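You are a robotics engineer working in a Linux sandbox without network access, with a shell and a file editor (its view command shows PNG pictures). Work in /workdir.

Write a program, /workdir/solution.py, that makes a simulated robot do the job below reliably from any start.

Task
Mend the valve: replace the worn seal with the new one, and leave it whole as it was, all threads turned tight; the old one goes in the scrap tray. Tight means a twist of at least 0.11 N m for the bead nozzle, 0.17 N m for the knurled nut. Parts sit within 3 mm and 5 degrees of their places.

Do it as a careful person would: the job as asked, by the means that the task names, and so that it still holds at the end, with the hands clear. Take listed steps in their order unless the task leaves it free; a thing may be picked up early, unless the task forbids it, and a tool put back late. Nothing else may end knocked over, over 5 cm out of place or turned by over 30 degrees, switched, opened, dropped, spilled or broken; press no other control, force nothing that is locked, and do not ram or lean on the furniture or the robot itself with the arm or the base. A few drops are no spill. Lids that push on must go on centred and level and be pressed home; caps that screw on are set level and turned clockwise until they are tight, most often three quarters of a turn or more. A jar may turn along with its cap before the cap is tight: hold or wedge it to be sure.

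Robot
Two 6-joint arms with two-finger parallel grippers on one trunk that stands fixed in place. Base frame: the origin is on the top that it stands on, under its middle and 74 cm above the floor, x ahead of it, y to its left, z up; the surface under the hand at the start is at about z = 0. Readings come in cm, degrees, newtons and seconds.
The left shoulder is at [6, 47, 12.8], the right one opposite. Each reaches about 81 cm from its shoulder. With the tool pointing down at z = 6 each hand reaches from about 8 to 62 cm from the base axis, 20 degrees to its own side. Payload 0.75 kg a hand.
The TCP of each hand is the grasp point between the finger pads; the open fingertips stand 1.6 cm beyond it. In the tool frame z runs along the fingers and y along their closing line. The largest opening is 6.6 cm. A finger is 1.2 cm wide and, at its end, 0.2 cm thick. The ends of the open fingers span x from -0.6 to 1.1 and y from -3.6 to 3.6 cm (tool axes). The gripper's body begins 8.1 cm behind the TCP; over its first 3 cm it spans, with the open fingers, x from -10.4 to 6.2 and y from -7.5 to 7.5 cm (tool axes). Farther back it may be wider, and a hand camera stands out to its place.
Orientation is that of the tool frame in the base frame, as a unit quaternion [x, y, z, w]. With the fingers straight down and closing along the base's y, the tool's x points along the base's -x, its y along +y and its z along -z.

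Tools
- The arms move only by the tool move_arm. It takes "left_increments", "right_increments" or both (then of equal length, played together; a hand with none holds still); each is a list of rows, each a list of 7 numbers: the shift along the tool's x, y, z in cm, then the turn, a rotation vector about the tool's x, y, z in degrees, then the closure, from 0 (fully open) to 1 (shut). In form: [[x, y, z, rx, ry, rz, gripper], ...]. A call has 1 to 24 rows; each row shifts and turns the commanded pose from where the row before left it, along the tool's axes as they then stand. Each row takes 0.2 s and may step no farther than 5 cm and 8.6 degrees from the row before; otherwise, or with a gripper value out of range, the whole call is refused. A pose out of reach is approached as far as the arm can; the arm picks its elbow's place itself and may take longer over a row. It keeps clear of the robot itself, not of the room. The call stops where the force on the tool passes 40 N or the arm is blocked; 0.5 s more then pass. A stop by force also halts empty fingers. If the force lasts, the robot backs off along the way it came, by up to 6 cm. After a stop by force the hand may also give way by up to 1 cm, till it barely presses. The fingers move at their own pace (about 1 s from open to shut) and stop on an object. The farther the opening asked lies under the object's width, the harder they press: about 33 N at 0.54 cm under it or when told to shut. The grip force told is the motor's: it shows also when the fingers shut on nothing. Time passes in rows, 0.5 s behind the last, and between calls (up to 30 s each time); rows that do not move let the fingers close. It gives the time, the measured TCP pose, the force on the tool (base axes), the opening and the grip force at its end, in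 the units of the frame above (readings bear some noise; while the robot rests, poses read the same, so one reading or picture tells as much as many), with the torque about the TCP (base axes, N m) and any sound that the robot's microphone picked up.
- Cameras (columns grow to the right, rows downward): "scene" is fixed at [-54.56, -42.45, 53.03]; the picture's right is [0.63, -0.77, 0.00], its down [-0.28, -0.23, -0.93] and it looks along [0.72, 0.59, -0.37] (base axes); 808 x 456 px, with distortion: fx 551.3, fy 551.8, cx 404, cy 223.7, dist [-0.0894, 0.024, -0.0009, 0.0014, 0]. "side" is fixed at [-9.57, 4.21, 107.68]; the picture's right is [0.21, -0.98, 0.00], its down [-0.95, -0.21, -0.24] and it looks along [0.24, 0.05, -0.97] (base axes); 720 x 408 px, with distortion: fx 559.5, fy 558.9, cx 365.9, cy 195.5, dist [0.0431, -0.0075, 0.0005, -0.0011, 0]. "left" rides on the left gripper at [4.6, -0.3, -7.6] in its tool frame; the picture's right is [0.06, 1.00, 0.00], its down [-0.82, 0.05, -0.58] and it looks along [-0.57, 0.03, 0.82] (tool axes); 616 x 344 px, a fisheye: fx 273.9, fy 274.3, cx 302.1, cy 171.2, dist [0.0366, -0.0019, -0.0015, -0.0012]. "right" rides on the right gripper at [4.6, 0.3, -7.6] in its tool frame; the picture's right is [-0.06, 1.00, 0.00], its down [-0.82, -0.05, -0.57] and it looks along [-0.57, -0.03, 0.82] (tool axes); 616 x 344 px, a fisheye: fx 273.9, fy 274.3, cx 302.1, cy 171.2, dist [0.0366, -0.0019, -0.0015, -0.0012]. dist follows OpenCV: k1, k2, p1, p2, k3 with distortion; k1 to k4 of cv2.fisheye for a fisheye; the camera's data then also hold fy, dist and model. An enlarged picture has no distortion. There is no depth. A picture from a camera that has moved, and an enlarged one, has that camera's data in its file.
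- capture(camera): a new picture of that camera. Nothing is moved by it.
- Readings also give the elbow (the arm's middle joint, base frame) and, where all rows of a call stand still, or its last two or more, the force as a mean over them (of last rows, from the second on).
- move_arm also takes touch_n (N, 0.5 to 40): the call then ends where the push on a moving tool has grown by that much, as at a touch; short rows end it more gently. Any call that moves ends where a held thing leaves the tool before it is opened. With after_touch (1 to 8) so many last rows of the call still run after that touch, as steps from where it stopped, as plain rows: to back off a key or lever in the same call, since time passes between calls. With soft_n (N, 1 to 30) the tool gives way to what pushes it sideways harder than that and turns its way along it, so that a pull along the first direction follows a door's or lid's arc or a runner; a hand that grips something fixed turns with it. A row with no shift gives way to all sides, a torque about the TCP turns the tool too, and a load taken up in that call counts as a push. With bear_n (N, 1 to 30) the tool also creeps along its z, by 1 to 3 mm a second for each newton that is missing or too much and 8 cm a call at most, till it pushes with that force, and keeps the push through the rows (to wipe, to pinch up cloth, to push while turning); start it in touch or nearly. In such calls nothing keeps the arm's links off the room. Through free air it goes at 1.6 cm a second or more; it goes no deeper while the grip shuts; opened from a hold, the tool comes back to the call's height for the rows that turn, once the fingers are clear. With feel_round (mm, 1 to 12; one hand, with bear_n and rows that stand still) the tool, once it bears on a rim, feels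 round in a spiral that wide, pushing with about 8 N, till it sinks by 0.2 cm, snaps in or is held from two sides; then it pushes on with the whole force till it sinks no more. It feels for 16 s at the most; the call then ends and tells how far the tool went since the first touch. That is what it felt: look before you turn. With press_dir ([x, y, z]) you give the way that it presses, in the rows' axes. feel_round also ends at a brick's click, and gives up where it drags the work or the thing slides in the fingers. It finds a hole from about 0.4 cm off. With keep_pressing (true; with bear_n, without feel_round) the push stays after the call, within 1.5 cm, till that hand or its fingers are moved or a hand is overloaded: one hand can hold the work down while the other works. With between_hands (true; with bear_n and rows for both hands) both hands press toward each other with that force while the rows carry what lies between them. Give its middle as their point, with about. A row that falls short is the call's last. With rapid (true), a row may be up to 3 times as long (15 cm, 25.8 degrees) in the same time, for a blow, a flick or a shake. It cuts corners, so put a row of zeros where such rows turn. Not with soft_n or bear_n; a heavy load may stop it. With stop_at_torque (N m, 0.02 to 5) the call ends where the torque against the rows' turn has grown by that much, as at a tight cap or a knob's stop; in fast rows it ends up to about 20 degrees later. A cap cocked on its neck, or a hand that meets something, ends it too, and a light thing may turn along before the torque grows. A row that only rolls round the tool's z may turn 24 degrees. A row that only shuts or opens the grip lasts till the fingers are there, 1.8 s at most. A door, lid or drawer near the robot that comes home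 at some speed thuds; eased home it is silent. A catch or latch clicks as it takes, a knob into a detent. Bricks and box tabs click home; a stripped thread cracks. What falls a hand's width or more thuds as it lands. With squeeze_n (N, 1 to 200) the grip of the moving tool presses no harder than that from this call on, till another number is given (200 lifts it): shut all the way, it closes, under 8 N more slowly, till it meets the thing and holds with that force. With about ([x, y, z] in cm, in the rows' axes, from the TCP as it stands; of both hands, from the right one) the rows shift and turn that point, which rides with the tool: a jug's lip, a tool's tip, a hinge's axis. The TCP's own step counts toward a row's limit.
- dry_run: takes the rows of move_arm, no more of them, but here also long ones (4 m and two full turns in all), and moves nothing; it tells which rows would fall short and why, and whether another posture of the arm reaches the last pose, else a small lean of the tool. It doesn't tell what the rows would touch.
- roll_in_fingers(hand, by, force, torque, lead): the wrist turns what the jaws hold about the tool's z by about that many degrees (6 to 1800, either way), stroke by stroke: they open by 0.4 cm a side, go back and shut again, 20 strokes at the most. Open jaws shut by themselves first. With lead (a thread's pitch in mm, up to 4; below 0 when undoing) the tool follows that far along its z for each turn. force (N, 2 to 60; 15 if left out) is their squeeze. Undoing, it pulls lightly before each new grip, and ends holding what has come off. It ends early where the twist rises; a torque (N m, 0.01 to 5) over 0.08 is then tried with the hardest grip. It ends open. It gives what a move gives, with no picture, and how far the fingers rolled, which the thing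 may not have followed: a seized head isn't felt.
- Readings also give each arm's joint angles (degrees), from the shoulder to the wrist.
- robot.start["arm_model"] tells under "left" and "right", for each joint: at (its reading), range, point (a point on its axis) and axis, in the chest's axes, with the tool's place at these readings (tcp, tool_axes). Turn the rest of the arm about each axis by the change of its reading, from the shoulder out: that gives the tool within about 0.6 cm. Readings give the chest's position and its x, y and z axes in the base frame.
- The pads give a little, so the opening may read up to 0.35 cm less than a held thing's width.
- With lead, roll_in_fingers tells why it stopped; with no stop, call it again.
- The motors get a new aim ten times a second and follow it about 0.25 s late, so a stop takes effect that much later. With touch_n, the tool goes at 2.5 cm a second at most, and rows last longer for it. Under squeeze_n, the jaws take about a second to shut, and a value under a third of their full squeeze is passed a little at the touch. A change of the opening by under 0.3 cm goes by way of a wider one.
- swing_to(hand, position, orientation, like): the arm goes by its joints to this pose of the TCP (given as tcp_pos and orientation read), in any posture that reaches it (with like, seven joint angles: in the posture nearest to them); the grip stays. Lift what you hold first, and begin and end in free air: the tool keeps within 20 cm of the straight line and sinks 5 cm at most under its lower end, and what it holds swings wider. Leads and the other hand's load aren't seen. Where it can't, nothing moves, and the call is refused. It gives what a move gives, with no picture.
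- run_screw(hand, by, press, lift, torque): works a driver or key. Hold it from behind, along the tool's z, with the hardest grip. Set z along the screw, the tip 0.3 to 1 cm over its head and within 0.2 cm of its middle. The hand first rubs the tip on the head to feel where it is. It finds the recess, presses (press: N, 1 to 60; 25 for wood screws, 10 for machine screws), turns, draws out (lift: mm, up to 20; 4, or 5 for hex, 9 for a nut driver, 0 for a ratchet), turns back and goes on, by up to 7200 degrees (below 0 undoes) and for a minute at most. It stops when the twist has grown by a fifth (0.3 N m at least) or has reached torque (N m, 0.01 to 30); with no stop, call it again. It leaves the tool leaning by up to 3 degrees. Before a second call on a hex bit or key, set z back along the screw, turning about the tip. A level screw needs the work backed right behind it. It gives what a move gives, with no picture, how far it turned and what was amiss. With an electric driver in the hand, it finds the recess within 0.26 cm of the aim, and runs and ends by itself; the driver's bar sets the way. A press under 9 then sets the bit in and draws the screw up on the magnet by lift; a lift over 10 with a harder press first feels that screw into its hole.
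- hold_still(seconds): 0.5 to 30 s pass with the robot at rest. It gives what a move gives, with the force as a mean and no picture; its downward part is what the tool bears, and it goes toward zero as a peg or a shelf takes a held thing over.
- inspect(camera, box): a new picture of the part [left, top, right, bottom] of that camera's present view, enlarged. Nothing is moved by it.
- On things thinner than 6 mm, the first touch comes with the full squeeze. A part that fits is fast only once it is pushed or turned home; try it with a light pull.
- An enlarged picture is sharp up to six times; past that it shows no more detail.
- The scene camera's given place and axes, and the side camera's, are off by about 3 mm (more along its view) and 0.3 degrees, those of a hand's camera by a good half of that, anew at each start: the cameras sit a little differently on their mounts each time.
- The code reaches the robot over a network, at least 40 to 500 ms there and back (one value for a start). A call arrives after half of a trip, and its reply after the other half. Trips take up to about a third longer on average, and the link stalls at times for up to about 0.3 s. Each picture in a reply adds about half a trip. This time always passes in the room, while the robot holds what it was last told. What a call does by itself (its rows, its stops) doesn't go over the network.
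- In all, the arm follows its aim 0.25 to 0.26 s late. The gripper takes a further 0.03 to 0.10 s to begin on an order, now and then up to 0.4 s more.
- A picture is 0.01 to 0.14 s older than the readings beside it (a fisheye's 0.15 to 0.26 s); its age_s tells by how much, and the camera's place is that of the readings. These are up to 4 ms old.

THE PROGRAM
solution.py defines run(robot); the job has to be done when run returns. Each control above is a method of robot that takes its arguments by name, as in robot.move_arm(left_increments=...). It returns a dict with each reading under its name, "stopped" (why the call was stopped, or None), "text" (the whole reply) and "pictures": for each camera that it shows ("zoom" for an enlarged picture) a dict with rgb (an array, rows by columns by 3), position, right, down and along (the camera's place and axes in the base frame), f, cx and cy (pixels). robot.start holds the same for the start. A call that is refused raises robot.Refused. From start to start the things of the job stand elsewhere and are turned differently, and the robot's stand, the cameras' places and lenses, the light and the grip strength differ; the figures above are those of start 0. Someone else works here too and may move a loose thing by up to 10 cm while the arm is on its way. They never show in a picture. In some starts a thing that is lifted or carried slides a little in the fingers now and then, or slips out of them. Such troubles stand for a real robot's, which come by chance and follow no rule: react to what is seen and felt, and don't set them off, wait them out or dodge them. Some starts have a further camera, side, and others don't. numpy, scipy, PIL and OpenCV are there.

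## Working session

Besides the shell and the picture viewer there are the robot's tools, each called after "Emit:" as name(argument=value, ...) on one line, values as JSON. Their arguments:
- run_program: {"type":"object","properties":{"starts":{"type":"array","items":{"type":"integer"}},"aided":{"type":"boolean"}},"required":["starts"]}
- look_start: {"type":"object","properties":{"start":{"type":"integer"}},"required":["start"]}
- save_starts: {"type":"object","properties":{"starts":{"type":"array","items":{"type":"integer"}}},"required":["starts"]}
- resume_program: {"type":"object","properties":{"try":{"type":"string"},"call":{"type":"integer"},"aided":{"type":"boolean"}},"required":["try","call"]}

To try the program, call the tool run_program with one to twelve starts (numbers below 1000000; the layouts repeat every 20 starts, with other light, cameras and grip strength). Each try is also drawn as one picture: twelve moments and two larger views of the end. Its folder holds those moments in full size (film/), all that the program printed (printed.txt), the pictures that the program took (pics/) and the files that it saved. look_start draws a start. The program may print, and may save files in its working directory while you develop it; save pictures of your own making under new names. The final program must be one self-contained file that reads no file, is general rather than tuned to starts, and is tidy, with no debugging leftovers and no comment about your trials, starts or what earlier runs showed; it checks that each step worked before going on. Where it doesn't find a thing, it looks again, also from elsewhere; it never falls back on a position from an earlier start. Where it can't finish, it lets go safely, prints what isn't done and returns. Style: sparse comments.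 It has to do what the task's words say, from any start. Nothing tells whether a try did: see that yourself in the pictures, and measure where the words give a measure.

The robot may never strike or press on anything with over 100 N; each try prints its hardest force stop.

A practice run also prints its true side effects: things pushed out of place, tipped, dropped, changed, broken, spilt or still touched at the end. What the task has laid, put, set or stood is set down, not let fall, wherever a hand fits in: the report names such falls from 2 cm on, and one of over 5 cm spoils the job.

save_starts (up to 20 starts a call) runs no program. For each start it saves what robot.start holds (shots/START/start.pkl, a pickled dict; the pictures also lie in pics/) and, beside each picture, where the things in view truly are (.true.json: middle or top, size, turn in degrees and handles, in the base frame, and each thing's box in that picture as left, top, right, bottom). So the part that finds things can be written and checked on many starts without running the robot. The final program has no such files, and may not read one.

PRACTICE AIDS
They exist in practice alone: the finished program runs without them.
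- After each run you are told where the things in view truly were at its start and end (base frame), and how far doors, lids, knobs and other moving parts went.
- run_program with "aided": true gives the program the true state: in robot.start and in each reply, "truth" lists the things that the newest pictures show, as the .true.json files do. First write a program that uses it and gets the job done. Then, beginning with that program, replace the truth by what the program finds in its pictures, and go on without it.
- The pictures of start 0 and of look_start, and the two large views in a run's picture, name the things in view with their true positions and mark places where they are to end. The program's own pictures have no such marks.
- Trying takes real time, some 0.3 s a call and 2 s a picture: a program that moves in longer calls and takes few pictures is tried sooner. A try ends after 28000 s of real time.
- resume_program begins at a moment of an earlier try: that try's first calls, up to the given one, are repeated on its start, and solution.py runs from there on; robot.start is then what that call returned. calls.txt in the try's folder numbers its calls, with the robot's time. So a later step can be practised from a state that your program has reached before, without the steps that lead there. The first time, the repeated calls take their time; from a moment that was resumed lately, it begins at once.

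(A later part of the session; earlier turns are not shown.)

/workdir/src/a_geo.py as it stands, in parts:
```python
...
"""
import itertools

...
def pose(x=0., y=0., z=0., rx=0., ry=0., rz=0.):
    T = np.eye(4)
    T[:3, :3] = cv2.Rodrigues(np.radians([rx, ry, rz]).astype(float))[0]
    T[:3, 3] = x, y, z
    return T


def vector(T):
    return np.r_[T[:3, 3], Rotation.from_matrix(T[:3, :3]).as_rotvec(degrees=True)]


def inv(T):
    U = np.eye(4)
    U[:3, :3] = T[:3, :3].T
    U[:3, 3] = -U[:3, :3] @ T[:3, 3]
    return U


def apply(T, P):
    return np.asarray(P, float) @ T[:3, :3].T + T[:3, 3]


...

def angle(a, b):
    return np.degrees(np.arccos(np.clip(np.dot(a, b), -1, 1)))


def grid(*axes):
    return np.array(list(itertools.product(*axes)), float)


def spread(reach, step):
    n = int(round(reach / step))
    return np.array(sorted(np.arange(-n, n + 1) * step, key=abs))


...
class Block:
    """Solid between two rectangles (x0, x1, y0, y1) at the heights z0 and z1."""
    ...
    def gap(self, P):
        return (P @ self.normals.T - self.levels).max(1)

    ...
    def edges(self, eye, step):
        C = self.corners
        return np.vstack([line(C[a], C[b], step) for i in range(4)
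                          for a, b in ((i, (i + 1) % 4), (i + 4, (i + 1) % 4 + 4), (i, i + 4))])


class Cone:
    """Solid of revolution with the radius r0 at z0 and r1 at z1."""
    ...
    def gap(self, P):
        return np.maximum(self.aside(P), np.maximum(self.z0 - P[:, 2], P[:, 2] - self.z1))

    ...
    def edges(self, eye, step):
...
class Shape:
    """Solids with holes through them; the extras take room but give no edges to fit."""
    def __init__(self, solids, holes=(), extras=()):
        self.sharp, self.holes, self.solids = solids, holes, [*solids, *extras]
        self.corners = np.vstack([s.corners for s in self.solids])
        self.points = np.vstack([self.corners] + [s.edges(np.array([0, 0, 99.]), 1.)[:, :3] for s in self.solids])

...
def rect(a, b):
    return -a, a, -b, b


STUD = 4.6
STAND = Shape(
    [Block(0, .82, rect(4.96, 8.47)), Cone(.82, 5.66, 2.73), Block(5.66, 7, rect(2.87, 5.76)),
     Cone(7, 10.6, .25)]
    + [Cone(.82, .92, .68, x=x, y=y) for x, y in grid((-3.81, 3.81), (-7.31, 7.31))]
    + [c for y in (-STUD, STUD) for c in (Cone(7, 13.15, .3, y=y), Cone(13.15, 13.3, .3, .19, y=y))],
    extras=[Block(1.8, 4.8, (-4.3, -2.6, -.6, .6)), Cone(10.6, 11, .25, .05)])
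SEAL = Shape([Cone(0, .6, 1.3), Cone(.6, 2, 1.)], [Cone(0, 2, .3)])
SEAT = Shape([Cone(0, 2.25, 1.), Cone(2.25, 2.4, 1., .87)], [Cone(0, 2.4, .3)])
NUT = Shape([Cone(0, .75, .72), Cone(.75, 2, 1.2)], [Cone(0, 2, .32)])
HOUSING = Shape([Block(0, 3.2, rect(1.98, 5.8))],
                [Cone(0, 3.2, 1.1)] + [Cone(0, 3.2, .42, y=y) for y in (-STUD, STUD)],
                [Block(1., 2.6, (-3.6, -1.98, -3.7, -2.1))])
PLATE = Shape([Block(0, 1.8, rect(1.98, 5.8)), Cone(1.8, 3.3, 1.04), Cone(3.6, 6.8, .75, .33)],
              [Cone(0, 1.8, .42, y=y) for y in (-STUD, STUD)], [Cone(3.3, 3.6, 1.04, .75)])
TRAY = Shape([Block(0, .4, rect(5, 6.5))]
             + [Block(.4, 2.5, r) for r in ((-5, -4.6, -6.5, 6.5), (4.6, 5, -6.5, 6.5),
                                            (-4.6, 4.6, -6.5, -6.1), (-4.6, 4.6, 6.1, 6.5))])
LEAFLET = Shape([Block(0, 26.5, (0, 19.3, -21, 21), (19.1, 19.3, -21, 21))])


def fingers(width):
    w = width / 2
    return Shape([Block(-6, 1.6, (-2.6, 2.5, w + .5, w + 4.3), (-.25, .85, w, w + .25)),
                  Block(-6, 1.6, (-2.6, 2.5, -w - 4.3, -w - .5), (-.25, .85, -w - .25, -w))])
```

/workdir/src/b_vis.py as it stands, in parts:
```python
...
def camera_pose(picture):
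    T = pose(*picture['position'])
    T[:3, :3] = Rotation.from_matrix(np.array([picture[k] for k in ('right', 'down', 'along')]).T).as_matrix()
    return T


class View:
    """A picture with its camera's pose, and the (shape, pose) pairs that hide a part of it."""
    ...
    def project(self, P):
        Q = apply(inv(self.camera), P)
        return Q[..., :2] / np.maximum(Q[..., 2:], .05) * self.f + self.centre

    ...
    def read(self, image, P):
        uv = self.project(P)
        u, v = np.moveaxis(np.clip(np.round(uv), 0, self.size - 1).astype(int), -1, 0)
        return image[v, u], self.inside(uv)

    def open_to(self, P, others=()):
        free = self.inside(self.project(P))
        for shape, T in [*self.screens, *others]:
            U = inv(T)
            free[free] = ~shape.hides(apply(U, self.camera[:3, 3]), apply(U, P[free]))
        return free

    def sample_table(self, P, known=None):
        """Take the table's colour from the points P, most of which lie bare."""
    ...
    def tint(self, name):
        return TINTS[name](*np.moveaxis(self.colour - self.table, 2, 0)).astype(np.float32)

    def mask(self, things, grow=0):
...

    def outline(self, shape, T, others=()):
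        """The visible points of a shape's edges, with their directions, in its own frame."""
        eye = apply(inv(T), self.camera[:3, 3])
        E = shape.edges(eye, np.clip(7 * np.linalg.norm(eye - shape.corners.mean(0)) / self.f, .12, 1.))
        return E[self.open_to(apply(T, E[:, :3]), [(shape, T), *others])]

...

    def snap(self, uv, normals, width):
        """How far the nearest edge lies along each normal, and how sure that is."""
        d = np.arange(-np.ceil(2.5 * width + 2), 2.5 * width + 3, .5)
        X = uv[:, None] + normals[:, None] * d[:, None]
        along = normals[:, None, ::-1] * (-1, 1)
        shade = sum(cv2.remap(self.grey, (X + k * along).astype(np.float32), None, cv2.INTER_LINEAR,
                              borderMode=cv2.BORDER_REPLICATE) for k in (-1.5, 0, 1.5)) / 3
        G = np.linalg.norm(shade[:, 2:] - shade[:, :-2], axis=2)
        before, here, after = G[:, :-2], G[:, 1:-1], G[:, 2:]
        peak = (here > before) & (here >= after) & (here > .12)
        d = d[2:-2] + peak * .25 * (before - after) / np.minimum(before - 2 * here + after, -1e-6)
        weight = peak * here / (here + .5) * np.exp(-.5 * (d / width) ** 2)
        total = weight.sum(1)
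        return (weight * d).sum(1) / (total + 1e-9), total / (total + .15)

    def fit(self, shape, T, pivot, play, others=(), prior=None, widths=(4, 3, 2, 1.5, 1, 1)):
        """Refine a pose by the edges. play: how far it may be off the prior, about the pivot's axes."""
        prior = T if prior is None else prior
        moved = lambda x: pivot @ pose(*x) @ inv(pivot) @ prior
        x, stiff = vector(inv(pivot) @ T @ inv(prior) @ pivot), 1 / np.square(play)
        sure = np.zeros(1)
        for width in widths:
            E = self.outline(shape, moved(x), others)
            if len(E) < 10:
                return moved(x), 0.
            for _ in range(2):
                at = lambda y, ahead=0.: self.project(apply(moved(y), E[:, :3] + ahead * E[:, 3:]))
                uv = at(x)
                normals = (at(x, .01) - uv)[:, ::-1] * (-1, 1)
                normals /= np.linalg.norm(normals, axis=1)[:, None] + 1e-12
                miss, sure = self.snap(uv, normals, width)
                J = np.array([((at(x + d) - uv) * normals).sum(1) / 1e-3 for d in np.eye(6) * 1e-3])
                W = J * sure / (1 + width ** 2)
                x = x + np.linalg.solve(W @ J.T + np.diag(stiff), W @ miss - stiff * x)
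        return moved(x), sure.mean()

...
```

```bash
cd /workdir && grep -h "^(" runs/01[5-7]*/printed.txt | head; cat runs/021_start9/printed.txt | cut -c1-200 | head -50; tail -30 runs/021_start9/calls.txt | cut -c1-220
```

```text
start t 329.8 pos [-0.11 -4.62 14.1 ] tilt [-0.1  -0.12] yaw 41.3 F [-1.3, -1.9, 0.0] M [0.08, -0.15, -0.13] w 2.36 16.2 | 11.87 times; it has an f, cx and cy of its own
  settle 4 [-0.03 -0.04 -0.06  0.05 -0.01 -0.  ]
yaw 137.3 cmd 136.0 Mz 0.10 w 2.46 g 5.3 [(-62.0, 13.0)] []
yaw 134.1 cmd 133.0 Mz 0.00 w 2.42 g 5.0 [(-62.0, 13.0)] []
yaw 131.9 cmd 130.0 Mz 0.10 w 2.41 g 9.3 [(-62.0, 13.0)] []
yaw 128.8 cmd 127.0 Mz 0.10 w 2.42 g 9.4 [(-62.0, 13.0)] []
yaw 125.9 cmd 124.0 Mz 0.09 w 2.42 g 9.7 [(-63.0, 13.0)] []
yaw 122.8 cmd 121.0 Mz 0.15 w 2.42 g 9.3 [(-63.0, 13.0)] []
yaw 119.8 cmd 118.0 Mz 0.14 w 2.45 g 9.3 [(-63.0, 13.0)] []
yaw 116.8 cmd 115.0 Mz 0.14 w 2.46 g 10.1 [(-63.0, 13.0)] []
yaw 113.4 cmd 112.0 Mz 0.12 w 2.39 g 8.8 [(-63.0, 13.0)] []
yaw 110.8 cmd 109.0 Mz 0.14 w 2.38 g 9.0 [(-63.0, 13.0)] []
  settle 1 [ 0.05 -0.05  0.2  -0.15 -0.19  0.33]
yaw 138.3 cmd 136.7 Mz 0.11 w 2.40 g 12.0 [(-64.0, 13.0)] []
yaw 135.7 cmd 133.7 Mz 0.11 w 2.40 g 12.4 [(-64.0, 13.0)] []
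yaw 132.6 cmd 130.7 Mz 0.14 w 2.37 g 16.0 [(-64.0, 13.0)] []
yaw 129.4 cmd 127.7 Mz 0.12 w 2.38 g 15.5 [(-64.0, 13.0)] []
yaw 127.0 cmd 124.7 Mz 0.21 w 2.38 g 16.1 [(-64.0, 13.0)] []
yaw 124.3 cmd 121.7 Mz 0.24 w 2.41 g 16.1 [(-65.0, 13.0)] []
yaw 121.3 cmd 118.7 Mz 0.27 w 2.41 g 16.7 [(-66.0, 13.0)] []
yaw 118.1 cmd 115.7 Mz 0.24 w 2.41 g 16.2 [(-66.0, 13.0)] []
yaw 115.2 cmd 112.7 Mz 0.23 w 2.40 g 17.1 [(-67.0, 13.0)] []
yaw 111.8 cmd 109.7 Mz 0.18 w 2.39 g 16.4 [(-67.0, 13.0)] []
  settle 4 [-0.01 -0.    0.06  0.01 -0.12 -0.02]
yaw 137.9 cmd 134.9 Mz 0.31 w 2.35 g 32.5 [(-69.0, 13.0)] []
yaw 134.3 cmd 130.9 Mz 0.33 w 2.35 g 33.3 [(-73.0, 13.0)] []
yaw 129.9 cmd 126.9 Mz 0.26 w 2.39 g 32.7 [(-73.0, 13.0)] []
yaw 125.6 cmd 122.9 Mz 0.26 w 2.39 g 32.8 [(-73.0, 13.0)] []
yaw 121.5 cmd 118.9 Mz 0.22 w 2.39 g 32.9 [(-74.0, 13.0)] []
yaw 118.0 cmd 114.9 Mz 0.29 w 2.37 g 32.7 [(-74.0, 13.0)] []
yaw 114.5 cmd 110.9 Mz 0.38 w 2.36 g 33.1 [(-75.0, 13.0)] []
yaw 110.8 cmd 106.9 Mz 0.39 w 2.37 g 32.4 [(-76.0, 13.0)] []
yaw 106.5 cmd 102.9 Mz 0.36 w 2.39 g 32.6 [(-77.0, 13.0)] []
yaw 102.4 cmd 98.9 Mz 0.24 w 2.34 g 33.0 [(-77.0, 13.0)] []
yaw 98.4 cmd 94.9 Mz 0.34 w 2.36 g 33.2 [(-77.0, 13.0)] []
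yaw 94.3 cmd 90.9 Mz 0.34 w 2.35 g 33.2 [(-78.0, 13.0)] []
yaw 90.7 cmd 86.9 Mz 0.40 w 2.35 g 32.9 [(-78.0, 13.0)] []
yaw 86.5 cmd 82.9 Mz 0.41 w 2.30 g 32.8 [(-79.0, 13.0)] []
yaw 83.2 cmd 78.9 Mz 0.51 w 2.28 g 32.8 [(-81.0, 13.0)] []
yaw 78.3 cmd 74.9 Mz 0.34 w 2.27 g 33.3 [(-82.0, 13.0)] []
yaw 74.9 cmd 70.9 Mz 0.43 w 2.18 g 33.4 [(-83.0, 13.0)] []
yaw 70.8 cmd 66.9 Mz 0.46 w 2.21 g 33.3 [(-83.0, 13.0)] []
yaw 67.4 cmd 62.9 Mz 0.49 w 2.23 g 33.1 [(-84.0, 13.0)] []
yaw 64.2 cmd 58.9 Mz 0.63 w 2.23 g 33.4 [(-86.0, 13.0)] []
yaw 60.4 cmd 54.9 Mz 0.67 w 2.22 g 33.3 [(-89.0, 13.0)] []
yaw 57.1 cmd 50.9 Mz 0.76 w 2.22 g 32.7 [(-92.0, 13.0)] []
304 397.5 s move_arm
305 397.8 s capture
306 398.9 s move_arm
307 399.3 s capture
308 400.4 s move_arm
309 400.7 s capture
310 401.9 s move_arm
311 402.2 s capture
312 403.4 s move_arm
313 403.7 s capture
314 404.9 s move_arm
315 405.2 s capture
316 406.3 s move_arm
317 406.6 s capture
318 407.8 s move_arm
319 408.0 s capture
320 409.2 s move_arm
321 409.5 s capture
322 410.7 s move_arm
323 411.0 s capture
324 412.3 s move_arm
325 412.6 s capture
326 413.7 s move_arm
327 414.1 s capture
328 415.2 s move_arm
329 415.6 s capture
330 416.8 s move_arm
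331 417.1 s capture
332 418.3 s move_arm
333 418.6 s capture
```

```bash
cd /workdir && python3 - <<'E'
s=open('src/a_geo.py').read()
i=s.index('STUD = 4.6')
s=s[:i]+'''STUD = 4.6
STAND = Shape(
    [Block(0, .97, rect(4.94, 8.44)), Cone(.97, 5.5, 2.73), Block(5.5, 7, rect(2.85, 5.76)),
     Cone(7, 10.6, .25)]
    + [Cone(.97, 1.08, .7, x=x, y=y) for x, y in grid((-3.8, 3.8), (-7.3, 7.3))]
    + [c for y in (-STUD, STUD) for c in (Cone(7, 13.1, .3, y=y), Cone(13.1, 13.25, .3, .19, y=y))],
    extras=[Block(1.8, 4.8, (-4.3, -2.6, -.6, .6)), Cone(10.6, 11, .25, .05)])
SEAL = Shape([Cone(0, .53, 1.305), Cone(.53, 1.855, 1.), Cone(1.855, 2, 1., .91)], [Cone(0, 2, .3)])
SEAT = Shape([Cone(0, 2.23, 1.), Cone(2.23, 2.4, 1., .89)], [Cone(0, 2.4, .32)])
NUT = Shape([Cone(0, .77, .72), Cone(.77, 2, 1.235, 1.173)], [Cone(0, 2, .34)])
HOUSING = Shape([Block(0, 3.2, rect(1.975, 5.78))],
                [Cone(.62, 3.2, 1.09)] + [Cone(0, 3.2, .4, y=y) for y in (-STUD, STUD)],
                [Block(1., 2.6, (-3.6, -1.98, -3.7, -2.1))])
PLATE = Shape([Block(0, 1.8, rect(1.98, 5.79)), Cone(1.8, 3.31, 1.046), Cone(3.31, 3.53, 1.046, .8),
               Cone(3.53, 6.83, .8, .35)], [Cone(0, 1.8, .4, y=y) for y in (-STUD, STUD)])
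TRAY = Shape([Block(0, .4, rect(5, 6.5))]
             + [Block(.4, 2.5, r) for r in ((-5, -4.6, -6.5, 6.5), (4.6, 5, -6.5, 6.5),
                                            (-4.6, 4.6, -6.5, -6.1), (-4.6, 4.6, 6.1, 6.5))])
LEAFLET = Shape([Block(0, 26.5, (0, 19.3, -21, 21), (19.1, 19.3, -21, 21))])
POLE = Shape([Cone(0, 10, 4.6), Block(10, 60, (-3, 2.5, -2.5, 2.5), (-14, -2, -5, 5))])
WRIST = Shape([Block(-20, -8.1, (-10.4, 6.2, -7.5, 7.5)), Block(-8.1, -5.8, (-2.6, 7, -2.5, 2.5))])


def fingers(width):
    w = width / 2
    return Shape([Block(-6, 1.6, (-2.6, 2.5, w + .5, w + 4.3), (-.25, .85, w, w + .25)),
                  Block(-6, 1.6, (-2.6, 2.5, -w - 4.3, -w - .5), (-.25, .85, -w - .25, -w))])


def clearance(these, those):
    """The least gap between two lists of (shape, pose)."""
    least = np.inf
    for (a, A), (b, B) in itertools.product(these, those):
        between = inv(B) @ A
        if np.linalg.norm(apply(between, a.middle) - b.middle) - a.radius - b.radius < min(least, 5):
            least = min(least, b.gap(apply(between, a.points)).min(), a.gap(apply(inv(between), b.points)).min())
    return least
'''
s=s.replace('''        self.points = np.vstack(''','''        self.middle = (self.corners.min(0) + self.corners.max(0)) / 2
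        self.radius = np.linalg.norm(self.corners - self.middle, axis=1).max()
        self.points = np.vstack(''')
s=s.replace('''def fingers(width)''','''@functools.lru_cache(None)
def fingers(width)''').replace('import itertools','import functools\nimport itertools')
s=s.replace('''def angle(a, b):''','''def wrap(a):
    return (a + 180) % 360 - 180


def tilt(T):
    return angle(T[:3, 2], (0, 0, 1))


def angle(a, b):''')
open('src/a_geo.py','w').write(s)

s=open('src/b_vis.py').read()
i=s.index('    def outline(');j=s.index('    def snap(');k=s.index('    def fit(')
s=s[:i]+'''    def outline(self, things, others=()):
        """The visible points of the things' edges, with their directions."""
        found = []
        for shape, T in things:
            eye = apply(inv(T), self.camera[:3, 3])
            E = shape.edges(eye, np.clip(7 * np.linalg.norm(eye - shape.middle) / self.f, .12, 1.))
            found.append(np.c_[apply(T, E[:, :3]), E[:, 3:] @ T[:3, :3].T])
        E = np.vstack(found)
        return E[self.open_to(E[:, :3], [*things, *others])]

    def seek(self, things, pivot, nudges, others=()):
        """Which of these motions about the pivot puts the things' edges on the picture's, and how well."""
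        if self.ridges is None:
            gx, gy = (cv2.Sobel(self.grey, cv2.CV_32F, *d) / 8 for d in ((1, 0), (0, 1)))
            full = np.sqrt((gx ** 2 + gy ** 2).sum(2))
            self.ridges = np.array([cv2.GaussianBlur(
                (np.linalg.norm(gx * np.cos(a) + gy * np.sin(a), axis=2) / (full + 1e-3)) ** 8 * full / (full + .3),
                (0, 0), 2.) for a in np.arange(8) * np.pi / 8])
        E = self.outline(things, others)
        if len(E) < 10:
            return np.eye(4), 0.
        E = E[::len(E) // 300 + 1]
        motions = np.tile(np.eye(4), (len(nudges), 1, 1))
        motions[:, :3, :3] = Rotation.from_rotvec(nudges[:, 3:], degrees=True).as_matrix()
        motions[:, :3, 3] = nudges[:, :3]
        motions = pivot @ motions @ inv(pivot)
        scores = []
        for some in np.array_split(motions, len(motions) // 500 + 1):
            uv, ahead = (self.project(P @ some[:, :3, :3].transpose(0, 2, 1) + some[:, None, :3, 3])
                         for P in (E[:, :3], E[:, :3] + .01 * E[:, 3:]))
            d = ahead - uv
            way = np.round(np.arctan2(d[..., 0], -d[..., 1]) * 8 / np.pi).astype(int) % 8
            u, v = np.moveaxis(np.clip(np.round(uv), 0, self.size - 1).astype(int), -1, 0)
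            scores.append((self.ridges[way, v, u] * self.inside(uv)).mean(1))
        scores = np.concatenate(scores)
        return motions[scores.argmax()], scores.max()

'''+s[j:k]+'''    def fit(self, things, pivot, play, start=np.eye(4), others=(), widths=(4, 3, 2, 1.5, 1, 1)):
        """The motion that lays the things' edges on the picture's, and the share of them that is found.

        play tells how large the motion may be, along and about the pivot's axes.
        """
        motion = lambda x: pivot @ pose(*x) @ inv(pivot)
        x, stiff = vector(inv(pivot) @ start @ pivot), 1 / np.square(play)
        for width in widths:
            M = motion(x)
            E = self.outline([(shape, M @ T) for shape, T in things], others)
            if len(E) < 10:
                return M, 0.
            P, ahead = apply(inv(M), E[:, :3]), apply(inv(M), E[:, :3] + .01 * E[:, 3:])
            for _ in range(2):
                uv = self.project(apply(motion(x), P))
                normals = (self.project(apply(motion(x), ahead)) - uv)[:, ::-1] * (-1, 1)
                normals /= np.linalg.norm(normals, axis=1)[:, None] + 1e-12
                miss, sure = self.snap(uv, normals, width)
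                J = np.array([((self.project(apply(motion(x + d), P)) - uv) * normals).sum(1) / 1e-3
                              for d in np.eye(6) * 1e-3])
                W = J * sure / (1 + width ** 2)
                x = x + np.linalg.solve(W @ J.T + np.diag(stiff), W @ miss - stiff * x)
        return motion(x), sure.mean()

    def share(self, tint, shape, T, others=()):
        """How much of a shape's visible outline has its colour."""
        area = self.mask([(shape, T)]) & ~self.mask([*self.screens, *others])
        return self.tint(tint)[area].mean() if area.sum() > 30 else 0.

    def agreement(self, tint, P, places):
        """For each (x, y, yaw), how much the points P of a thing standing there have a colour."""
        c, s = np.cos(np.radians(places[:, 2:])), np.sin(np.radians(places[:, 2:]))
        Q = np.stack([places[:, :1] + c * P[:, 0] - s * P[:, 1], places[:, 1:2] + s * P[:, 0] + c * P[:, 1],
                      0 * c + P[:, 2]], -1)
        value, inside = self.read(self.tint(tint), Q)
        return (value * inside).mean(1)


def valve_score(view, places):
    plate = grid((-1.2, 1.2), (-5, -3, -1.8, 1.8, 3, 5), (11, 12))
    body = grid((-2, 0, 2), (-2, 0, 2), (2, 3.5))
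    base = grid((-4.2, 4.2), (-6, -3, 3, 6), (1,))
    return (view.agreement('blue', plate, places) * (.15 + view.agreement('red', body, places))
            * (.15 + view.agreement('teal', base, places)))


def leaflet_score(view, places):
    slope = lambda heights, ys: np.array([(z * .72, y, z) for z, y in grid(heights, ys)])
    face = np.vstack([slope((.7, 4, 9, 14, 19, 25), (-20, -14, -7, 0, 7, 14, 20)), slope((.7,), range(-17, 18, 7))])
    around = np.vstack([grid((-.8,), range(-20, 21, 5), (0,)), slope((1, 5, 10, 15), (-22, 22))])
    return view.agreement('paper', face, places) - .6 * view.agreement('paper', around, places)


def best_place(views, score, places, steps):
    """The (x, y, yaw) that suits the pictures best, refined from a grid of these steps."""
    for scale in (.5, .2, 0):
        scores = sum(score(view, places) for view in views)
        best = places[scores.argmax()]
        places = best + scale * grid(*[spread(3, 1)] * 3) * steps
    return best, scores.max()
'''
open('src/b_vis.py','w').write(s)
E
cat > tl.py <<'E'
import sys,pickle,time
exec(open('src/a_geo.py').read()+open('src/b_vis.py').read())
np.set_printoptions(suppress=True,linewidth=220,precision=2)
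def views(run):
    L=pickle.load(open(f'runs/{run}/log.pkl','rb'));off,mount,X,seen=pickle.load(open(f'runs/{run}/cal.pkl','rb'));X=X@mount
    out=[]
    for r,p,C,tr in L:
        tool=C@inv(X);v=View(p,C,[(fingers(r['right_gripper_width']),tool)]);v.tool=tool;v.r=r;v.rgb=p['rgb'];v.truth=tr
        v.table=np.array([-.15,.175,4.85]);v.sample_table(grid(range(-30,30,2),range(-30,30,2),[0]),v.table);out.append(v)
    return out
def draw(v,things,others=(),im=None,k=1,col=(255,255,0)):
    if im is None: im=cv2.resize((255*(v.rgb/255.)**.7).astype(np.uint8),None,fx=k,fy=k,interpolation=cv2.INTER_CUBIC)
    E=v.outline(things,others)
    for u,w in ((v.project(E[:,:3])+.5)*k-.5).round().astype(int): im[max(w-1,0):w+1,max(u-1,0):u+1]=col
    return im
def sheet(ims,cols,f='v/a.png'):
    ims=list(ims)
    while len(ims)%cols: ims.append(0*ims[0])
    cv2.imwrite(f,np.vstack([np.hstack(ims[i:i+cols]) for i in range(0,len(ims),cols)])[...,::-1])
E
cat > t14.py <<'E'
exec(open('tl.py').read())
tr=pickle.load(open('truth20.pkl','rb'))
for n in range(20):
    s=pickle.load(open(f'shots/{n}/start.pkl','rb'));vs=[]
    for c in ('scene','side'):
        if c in s['pictures']:
            p=s['pictures'][c];v=View(p,camera_pose(p));v.sample_table(grid(range(8,45,2),range(-38,40,2),[0]));vs.append(v)
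    V=np.array(tr[n]['nozzle plate']['centre'][:2]);out=[]
    L=tr[n].get('leaflet')
    if L: a=L['yaw']+90;L=np.r_[np.array(L['centre'][:2])-9.65*np.array([np.cos(np.radians(a)),np.sin(np.radians(a))]),a]
    t0=time.time()
    for use in (vs[:1],vs):
        b,q=best_place(use,valve_score,grid(range(8,50),range(-30,31),spread(30,15)),(1,1,10))
        l,ql=best_place(use,leaflet_score,grid(range(10,66,2),range(-40,41,2),spread(45,5)),(2,2,5))
        out+=[b-np.r_[V,0],round(q,2),l-L if L is not None else l,round(ql,2),'|']
    print(n,len(vs),*out,round(time.time()-t0,1))
E
python3 t14.py
```

```text
0 2 [-2. -1.  5.] 0.68 [-1.7   0.42  1.  ] 0.8 | [-2. -1.  5.] 0.69 [-2.3  -0.18  1.5 ] 1.1 | 1.7
1 2 [-1. -2. -5.] 0.52 [-0.72  1.46  1.5 ] 0.81 | [-1. -2. -5.] 0.55 [-0.12 -0.14  0.  ] 1.32 | 1.4
2 2 [-1.6  0.3  0. ] 1.03 [ 0.08  4.96 -1.  ] 0.67 | [-1.6  0.3  0. ] 1.04 [ 0.08 -0.04  0.  ] 1.31 | 1.3
3 2 [-2.2 -1.3  1. ] 0.85 [52.6  3.4 -4.5] 0.79 | [-2.2 -1.3  1. ] 0.86 [53.4  3.8 -4.5] 1.53 | 1.4
4 2 [-0.2 -3.   2. ] 0.74 [-0.46 -0.09 -0.5 ] 0.73 | [ 0.  -2.6  4. ] 0.81 [-0.06 -0.09  0.  ] 1.42 | 1.8
5 2 [-0.5 -3.   0. ] 0.48 [-0.46  0.61  0.  ] 0.8 | [-0.3 -3.   4. ] 0.52 [-0.06 -0.39  0.5 ] 1.39 | 1.4
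6 2 [0.  0.7 0. ] 0.8 [2.7  2.99 3.5 ] 0.72 | [0.  0.7 0. ] 0.98 [ 1.3  -0.81  8.5 ] 1.11 | 1.4
7 2 [-2.8 -1.3  4. ] 0.77 [-3.02 -2.66  6.5 ] 0.7 | [-2.8 -1.3  4. ] 0.78 [0.38 0.34 0.  ] 1.35 | 1.6
8 2 [-0.2  3.7  2. ] 0.56 [-0.63  0.16 -0.5 ] 0.77 | [-0.2  3.7  2. ] 0.6 [-0.23 -0.44 -1.  ] 1.28 | 1.7
9 2 [-0.3 -0.3  0. ] 1.03 [ 0.78 -7.08  4.5 ] 0.65 | [-0.3 -0.3  0. ] 1.13 [ 0.38 -0.08  1.  ] 1.32 | 1.4
10 2 [ 0.  -1.8  1. ] 0.41 [57.6  0.4  7. ] 0.81 | [-0.5 -0.6 -2. ] 0.53 [57.6 -1.6  4. ] 1.32 | 1.6
11 2 [-1.  -0.7  0. ] 0.71 [ 23.94   3.16 -48.5 ] 0.69 | [-0.9 -0.6  1. ] 0.8 [-0.06  0.76  0.  ] 1.0 | 1.2
12 2 [-0.7 -2.4 -3. ] 0.56 [0.63 1.61 3.  ] 0.88 | [-0.3 -2.2 -3. ] 0.57 [ 0.43 -0.19  1.5 ] 1.41 | 1.3
13 2 [-1.  -0.5 -2. ] 0.92 [0.93 0.69 1.5 ] 0.7 | [-0.6 -0.5  0. ] 1.02 [-0.27 -0.11  1.  ] 1.04 | 1.3
14 2 [-0.5 -0.2  1. ] 0.93 [0.02 0.76 1.5 ] 0.75 | [-0.5 -0.2  1. ] 1.02 [0.42 0.56 0.5 ] 1.4 | 1.2
15 2 [-0.5  0.2  0. ] 0.18 [ 0.15  0.1  -1.  ] 0.8 | [-0.4  0.   0. ] 0.32 [ 0.15  0.1  -1.5 ] 1.48 | 1.3
16 2 [-0.8  0.   0. ] 0.74 [0.55 1.03 1.5 ] 0.72 | [-0.7  0.   1. ] 0.85 [-0.25  0.23  0.  ] 1.37 | 1.5
17 2 [-1.2 -0.2 -2. ] 0.81 [1.04 1.34 3.  ] 0.66 | [-0.6  0.4  6. ] 0.82 [ 1.04  0.34 -1.  ] 1.26 | 1.8
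18 2 [ 1. -3.  0.] 0.35 [-0.73  7.04  1.  ] 0.69 | [ 0.5 -1.3 -7. ] 0.45 [-0.73  6.84 -1.  ] 1.26 | 1.4
19 2 [-1.2 -0.5  3. ] 0.79 [0.46 0.46 2.  ] 0.74 | [-1.2 -0.5  3. ] 0.81 [ 0.46  0.06 -1.  ] 1.12 | 1.6
```

```bash
cd /workdir && cat > t15.py <<'E'
exec(open('tl.py').read())
tr=pickle.load(open('truth20.pkl','rb'))
W=[(STAND,pose()),(HOUSING,pose(z=7)),(PLATE,pose(z=10.2)),(NUT,pose(0,4.6,12)),(NUT,pose(0,-4.6,12))]
for n in range(20):
    s=pickle.load(open(f'shots/{n}/start.pkl','rb'))
    p=s['pictures']['scene'];v=View(p,camera_pose(p));v.sample_table(grid(range(8,45,2),range(-38,40,2),[0]))
    V=np.array(tr[n]['nozzle plate']['centre'][:2]);t0=time.time()
    b,q=best_place([v],valve_score,grid(range(8,50),range(-30,31),spread(30,15)),(1,1,10))
    T=pose(b[0],b[1],rz=b[2]);th=[(s_,T@U) for s_,U in W]
    M,sc=v.seek(th,T,grid(spread(4,.25),spread(4,.25),[0],[0],[0],spread(12,3)))
    M,q=v.fit(th,T,[3,3,.3,.3,.3,10],M,widths=(2,1.5,1,1))
    print(n,vector(M@T)-np.r_[V,0,0,0,0],round(sc,2),round(q,2),round(time.time()-t0,1))
E
python3 t15.py; grep -h "^up\|^lift" runs/01[1-3]_start9/printed.txt | cut -c1-150 | head -50; cat runs/005_start9/printed.txt | cut -c1-170 | head -40
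```

```text
0 [-0.47  0.1  -0.45 -0.12 -0.03 -0.37] 0.32 0.73 1.5
1 [-0.63  0.22 -0.16 -0.    0.16 -0.1 ] 0.29 0.75 1.4
2 [-0.32  0.18  0.1   0.06  0.17  0.23] 0.31 0.76 1.6
3 [ 0.08 -0.58 -0.47 -0.33 -0.22 -0.49] 0.32 0.74 1.6
4 [-0.02 -0.53 -0.15 -0.04 -0.06 -0.23] 0.31 0.76 1.4
5 [ 0.04 -0.11  0.03 -0.    0.08 -0.3 ] 0.33 0.76 1.5
6 [-0.85 -0.55  0.94  0.01 -0.01 -0.86] 0.32 0.77 1.5
7 [-1.13 -0.94 -0.17 -0.19 -0.04 -1.05] 0.31 0.76 1.5
8 [ 0.1   0.55 -0.34  0.16 -0.02  0.27] 0.32 0.78 1.5
9 [ 0.69 -0.33  0.23 -0.16 -0.09  0.1 ] 0.34 0.76 1.6
10 [0.08 0.54 0.46 0.15 0.03 0.02] 0.33 0.77 1.5
11 [ 0.48  0.51 -0.26 -0.03  0.07  0.02] 0.33 0.77 1.5
12 [-0.08  0.1   0.29 -0.06  0.07  0.05] 0.32 0.76 1.5
13 [-0.28 -0.64  0.26 -0.07 -0.01 -2.02] 0.33 0.75 1.4
14 [ 0.18  0.15 -0.02  0.11  0.07  0.54] 0.34 0.72 1.3
15 [ 0.17 -0.47 -0.28 -0.08 -0.25  0.09] 0.29 0.77 1.2
16 [ 0.18  0.08  0.1   0.02 -0.01 -0.15] 0.34 0.78 1.5
17 [ 0.18  0.31  0.1  -0.13 -0.06 -0.57] 0.33 0.74 1.6
18 [ 0.54  0.27  0.02  0.17  0.03 -0.2 ] 0.34 0.79 1.3
19 [ 0.32  0.04 -0.13 -0.19 -0.09 -0.17] 0.33 0.73 1.4
lift t 335.6 pos [-0.2   0.23 12.32] tilt [-0.44 -0.72] yaw 90.0 F [-1.1, -1.2, -4.3] M [0.15, -0.1, -0.01] w 3.99 22.6 | 
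lift t 336.8 pos [-0.2   0.23 13.05] tilt [-0.51 -0.97] yaw 90.0 F [0.2, -0.3, -5.2] M [0.1, -0.09, -0.02] w 3.99 22.8 | 
lift t 338.0 pos [-0.18  0.26 13.88] tilt [-0.75 -1.22] yaw 90.0 F [-0.9, -0.5, -5.5] M [0.13, -0.09, 0.0] w 3.99 23.1 | 
lift t 386.1 pos [-0.11  0.22 12.07] tilt [-0.52 -0.43] yaw 89.9 F [-0.5, -1.0, -2.2] M [0.11, -0.08, 0.0] w 1.93 12.9 | 
lift t 387.3 pos [-0.09  0.2  12.77] tilt [-0.76 -0.68] yaw 89.9 F [-0.7, 0.6, -3.0] M [0.13, -0.11, 0.0] w 1.93 12.8 | 
lift t 388.5 pos [-0.04  0.14 13.54] tilt [-0.91 -1.17] yaw 89.9 F [-0.2, 1.1, -2.3] M [0.1, -0.02, 0.0] w 1.93 12.9 | 
lift t 418.6 pos [-0.21  0.23  9.43] tilt [-0.41 -0.71] yaw 89.9 F [-1.4, -0.6, -6.6] M [0.18, -0.02, 0.01] w 3.98 33.5 | 
lift t 419.8 pos [-0.24  0.23 10.07] tilt [-0.48 -1.11] yaw 89.9 F [-0.1, 0.9, -5.9] M [0.15, -0.08, 0.04] w 3.98 33.4 | 
lift t 421.1 pos [-0.18  0.25 10.76] tilt [-0.63 -1.6 ] yaw 89.8 F [0.1, 2.4, -6.2] M [0.1, -0.04, 0.0] w 3.98 33.4 | 
lift t 422.3 pos [-0.18  0.26 11.48] tilt [-0.7  -1.85] yaw 89.7 F [-0.4, 3.2, -6.3] M [0.11, 0.0, -0.03] w 3.98 33.3 | 
lift t 423.5 pos [-0.15  0.25 12.3 ] tilt [-0.94 -2.1 ] yaw 89.7 F [1.3, 3.0, -6.1] M [0.13, -0.03, 0.01] w 3.98 33.0 | 
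lift t 424.7 pos [-0.13  0.25 13.17] tilt [-0.93 -2.26] yaw 89.6 F [1.8, 3.2, -7.9] M [0.16, -0.05, 0.04] w 3.98 33.1 | 
lift t 425.9 pos [-0.11  0.27 14.25] tilt [-0.92 -2.42] yaw 89.4 F [1.7, 1.9, -6.0] M [0.1, -0.05, -0.01] w 3.98 33.3 | 
lift t 475.1 pos [-0.13  0.14  9.45] tilt [-0.4  -0.73] yaw 90.1 F [-0.2, -0.5, -1.8] M [0.13, -0.06, -0.01] w 1.95 12.3 | 
lift t 476.4 pos [-0.12  0.18 10.18] tilt [-0.63 -1.13] yaw 89.6 F [0.3, 1.0, -3.6] M [0.14, -0.01, -0.03] w 1.95 12.5 | 
lift t 477.6 pos [-0.11  0.17 10.79] tilt [-0.79 -1.45] yaw 89.4 F [1.2, 3.0, -3.3] M [0.18, -0.01, -0.03] w 1.95 12.4 | 
lift t 478.8 pos [-0.09  0.17 11.64] tilt [-0.86 -1.7 ] yaw 89.3 F [1.9, 3.2, -2.9] M [0.19, -0.06, 0.01] w 1.95 12.6 | 
lift t 480.0 pos [-0.06  0.17 12.64] tilt [-0.84 -1.71] yaw 89.4 F [0.7, 4.2, -3.2] M [0.11, -0.08, -0.03] w 1.95 12.3 | 
0 [ 0.2  0.4  0.6  0.8  0.9  1.1  1.1  1.1  0.8  0.8  0.5  0.3  0.1 -0.1 -0.3 -0.5 -0.7 -0.9 -0.9 -0.9 -0.7 -0.4 -0.2 -0. ] [-0.   0.1 -0.  -0.3  0.1  0.1]
1 [0.1 0.3 0.3 0.4 1.  1.  1.  1.  1.  1.  1.  1.  1.  1.  0.6 0.6 0.6 0.3 0.1 0.1 0.1 0.1 0.1 0.1] [ 0.1  0.1  0.1 -0.3  0.1  0.1]
2 [ 0.1  0.3  0.6  0.7  0.7  0.9  0.8  0.7  0.6  0.4  0.4 -0.  -0.4 -0.4 -0.4 -1.  -1.  -1.1 -1.1 -1.1 -1.1 -0.9 -0.5 -0.2] [ 0.1  0.2 -0.2 -0.2  0.1  0.1]
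3 [-0.2 -0.2 -0.2  0.4  0.4  0.8  0.8  0.6  0.5  0.   0.   0.  -0.5 -0.5 -0.9 -0.9 -1.4 -1.4 -1.4 -1.  -1.  -1.  -0.6 -0.6] [ 0.1  0.3 -0.1 -0.6  0.1  0.1]
4 [ 0.1  0.7  0.8  0.8  0.8  1.2  1.3  1.   1.   0.7  0.7  0.4  0.4  0.2  0.1 -0.4 -0.8 -0.8 -0.8 -1.  -0.9 -0.9 -0.   0.1] [ 0.1  0.3 -0.1 -0.4  0.1  0.1]
5 [ 0.1  0.4  0.4  0.7  0.7  1.   1.   1.   1.   0.7  0.7  0.4  0.   0.  -0.4 -0.4 -0.7 -0.7 -0.7 -0.7 -0.7 -0.4 -0.4 -0.4] [ 0.1  0.4 -0.4 -0.4  0.5 -0.4]
[26, -5, 23] [26.0, -4.99, 22.47] [0.709, -0.705, 0.005, 0.006] 151.2 None
[26, -8, 23] [26.09, -7.75, 21.63] [-0.706, 0.708, -0.007, -0.015] 152.4 None
[26, -5, 23] [26.03, -5.21, 22.29] [0.708, -0.707, 0.004, 0.006] 153.6 None
[26, -5, 21] [26.08, -5.02, 20.28] [0.708, -0.706, 0.004, 0.008] 154.7 None
[26, -5, 21.1] [26.08, -5.03, 20.24] [0.708, -0.706, 0.004, 0.008] 155.8 None
clock: 155.8
left_tcp_pos: [30.07, 46.98, 32.5]
left_orientation: [-0.001, 1.0, 0.0, -0.005]
left_force: [0.8, -0.3, 0.2]
left_wrist_torque: [-0.01, 0.01, -0.01]
left_gripper_width: 6.63
left_grip_force: 0.0
left_joint angles: [0.1, -19.1, 0.0, 90.9, 0.0, 108.8, 0.1]
left_elbow: [1.81, 46.84, 43.11]
right_tcp_pos: [26.08, -5.03, 20.24]
right_orientation: [0.708, -0.706, 0.004, 0.008]
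right_force: [-0.3, -1.1, -0.1]
right_wrist_torque: [-0.02, -0.01, 0.0]
right_gripper_width: 6.59
right_grip_force: 0.1
right_joint angles: [64.5, 22.5, 0.0, 63.8, -0.2, 94.8, -25.6]
right_elbow: [13.16, -31.83, 38.15]
chest position: [-0.02, -0.0, 12.8]
chest axes: [[1.0, 0.0, 0.0], [0.0, 1.0, 0.0], [0.0, 0.0, 1.0]]
```

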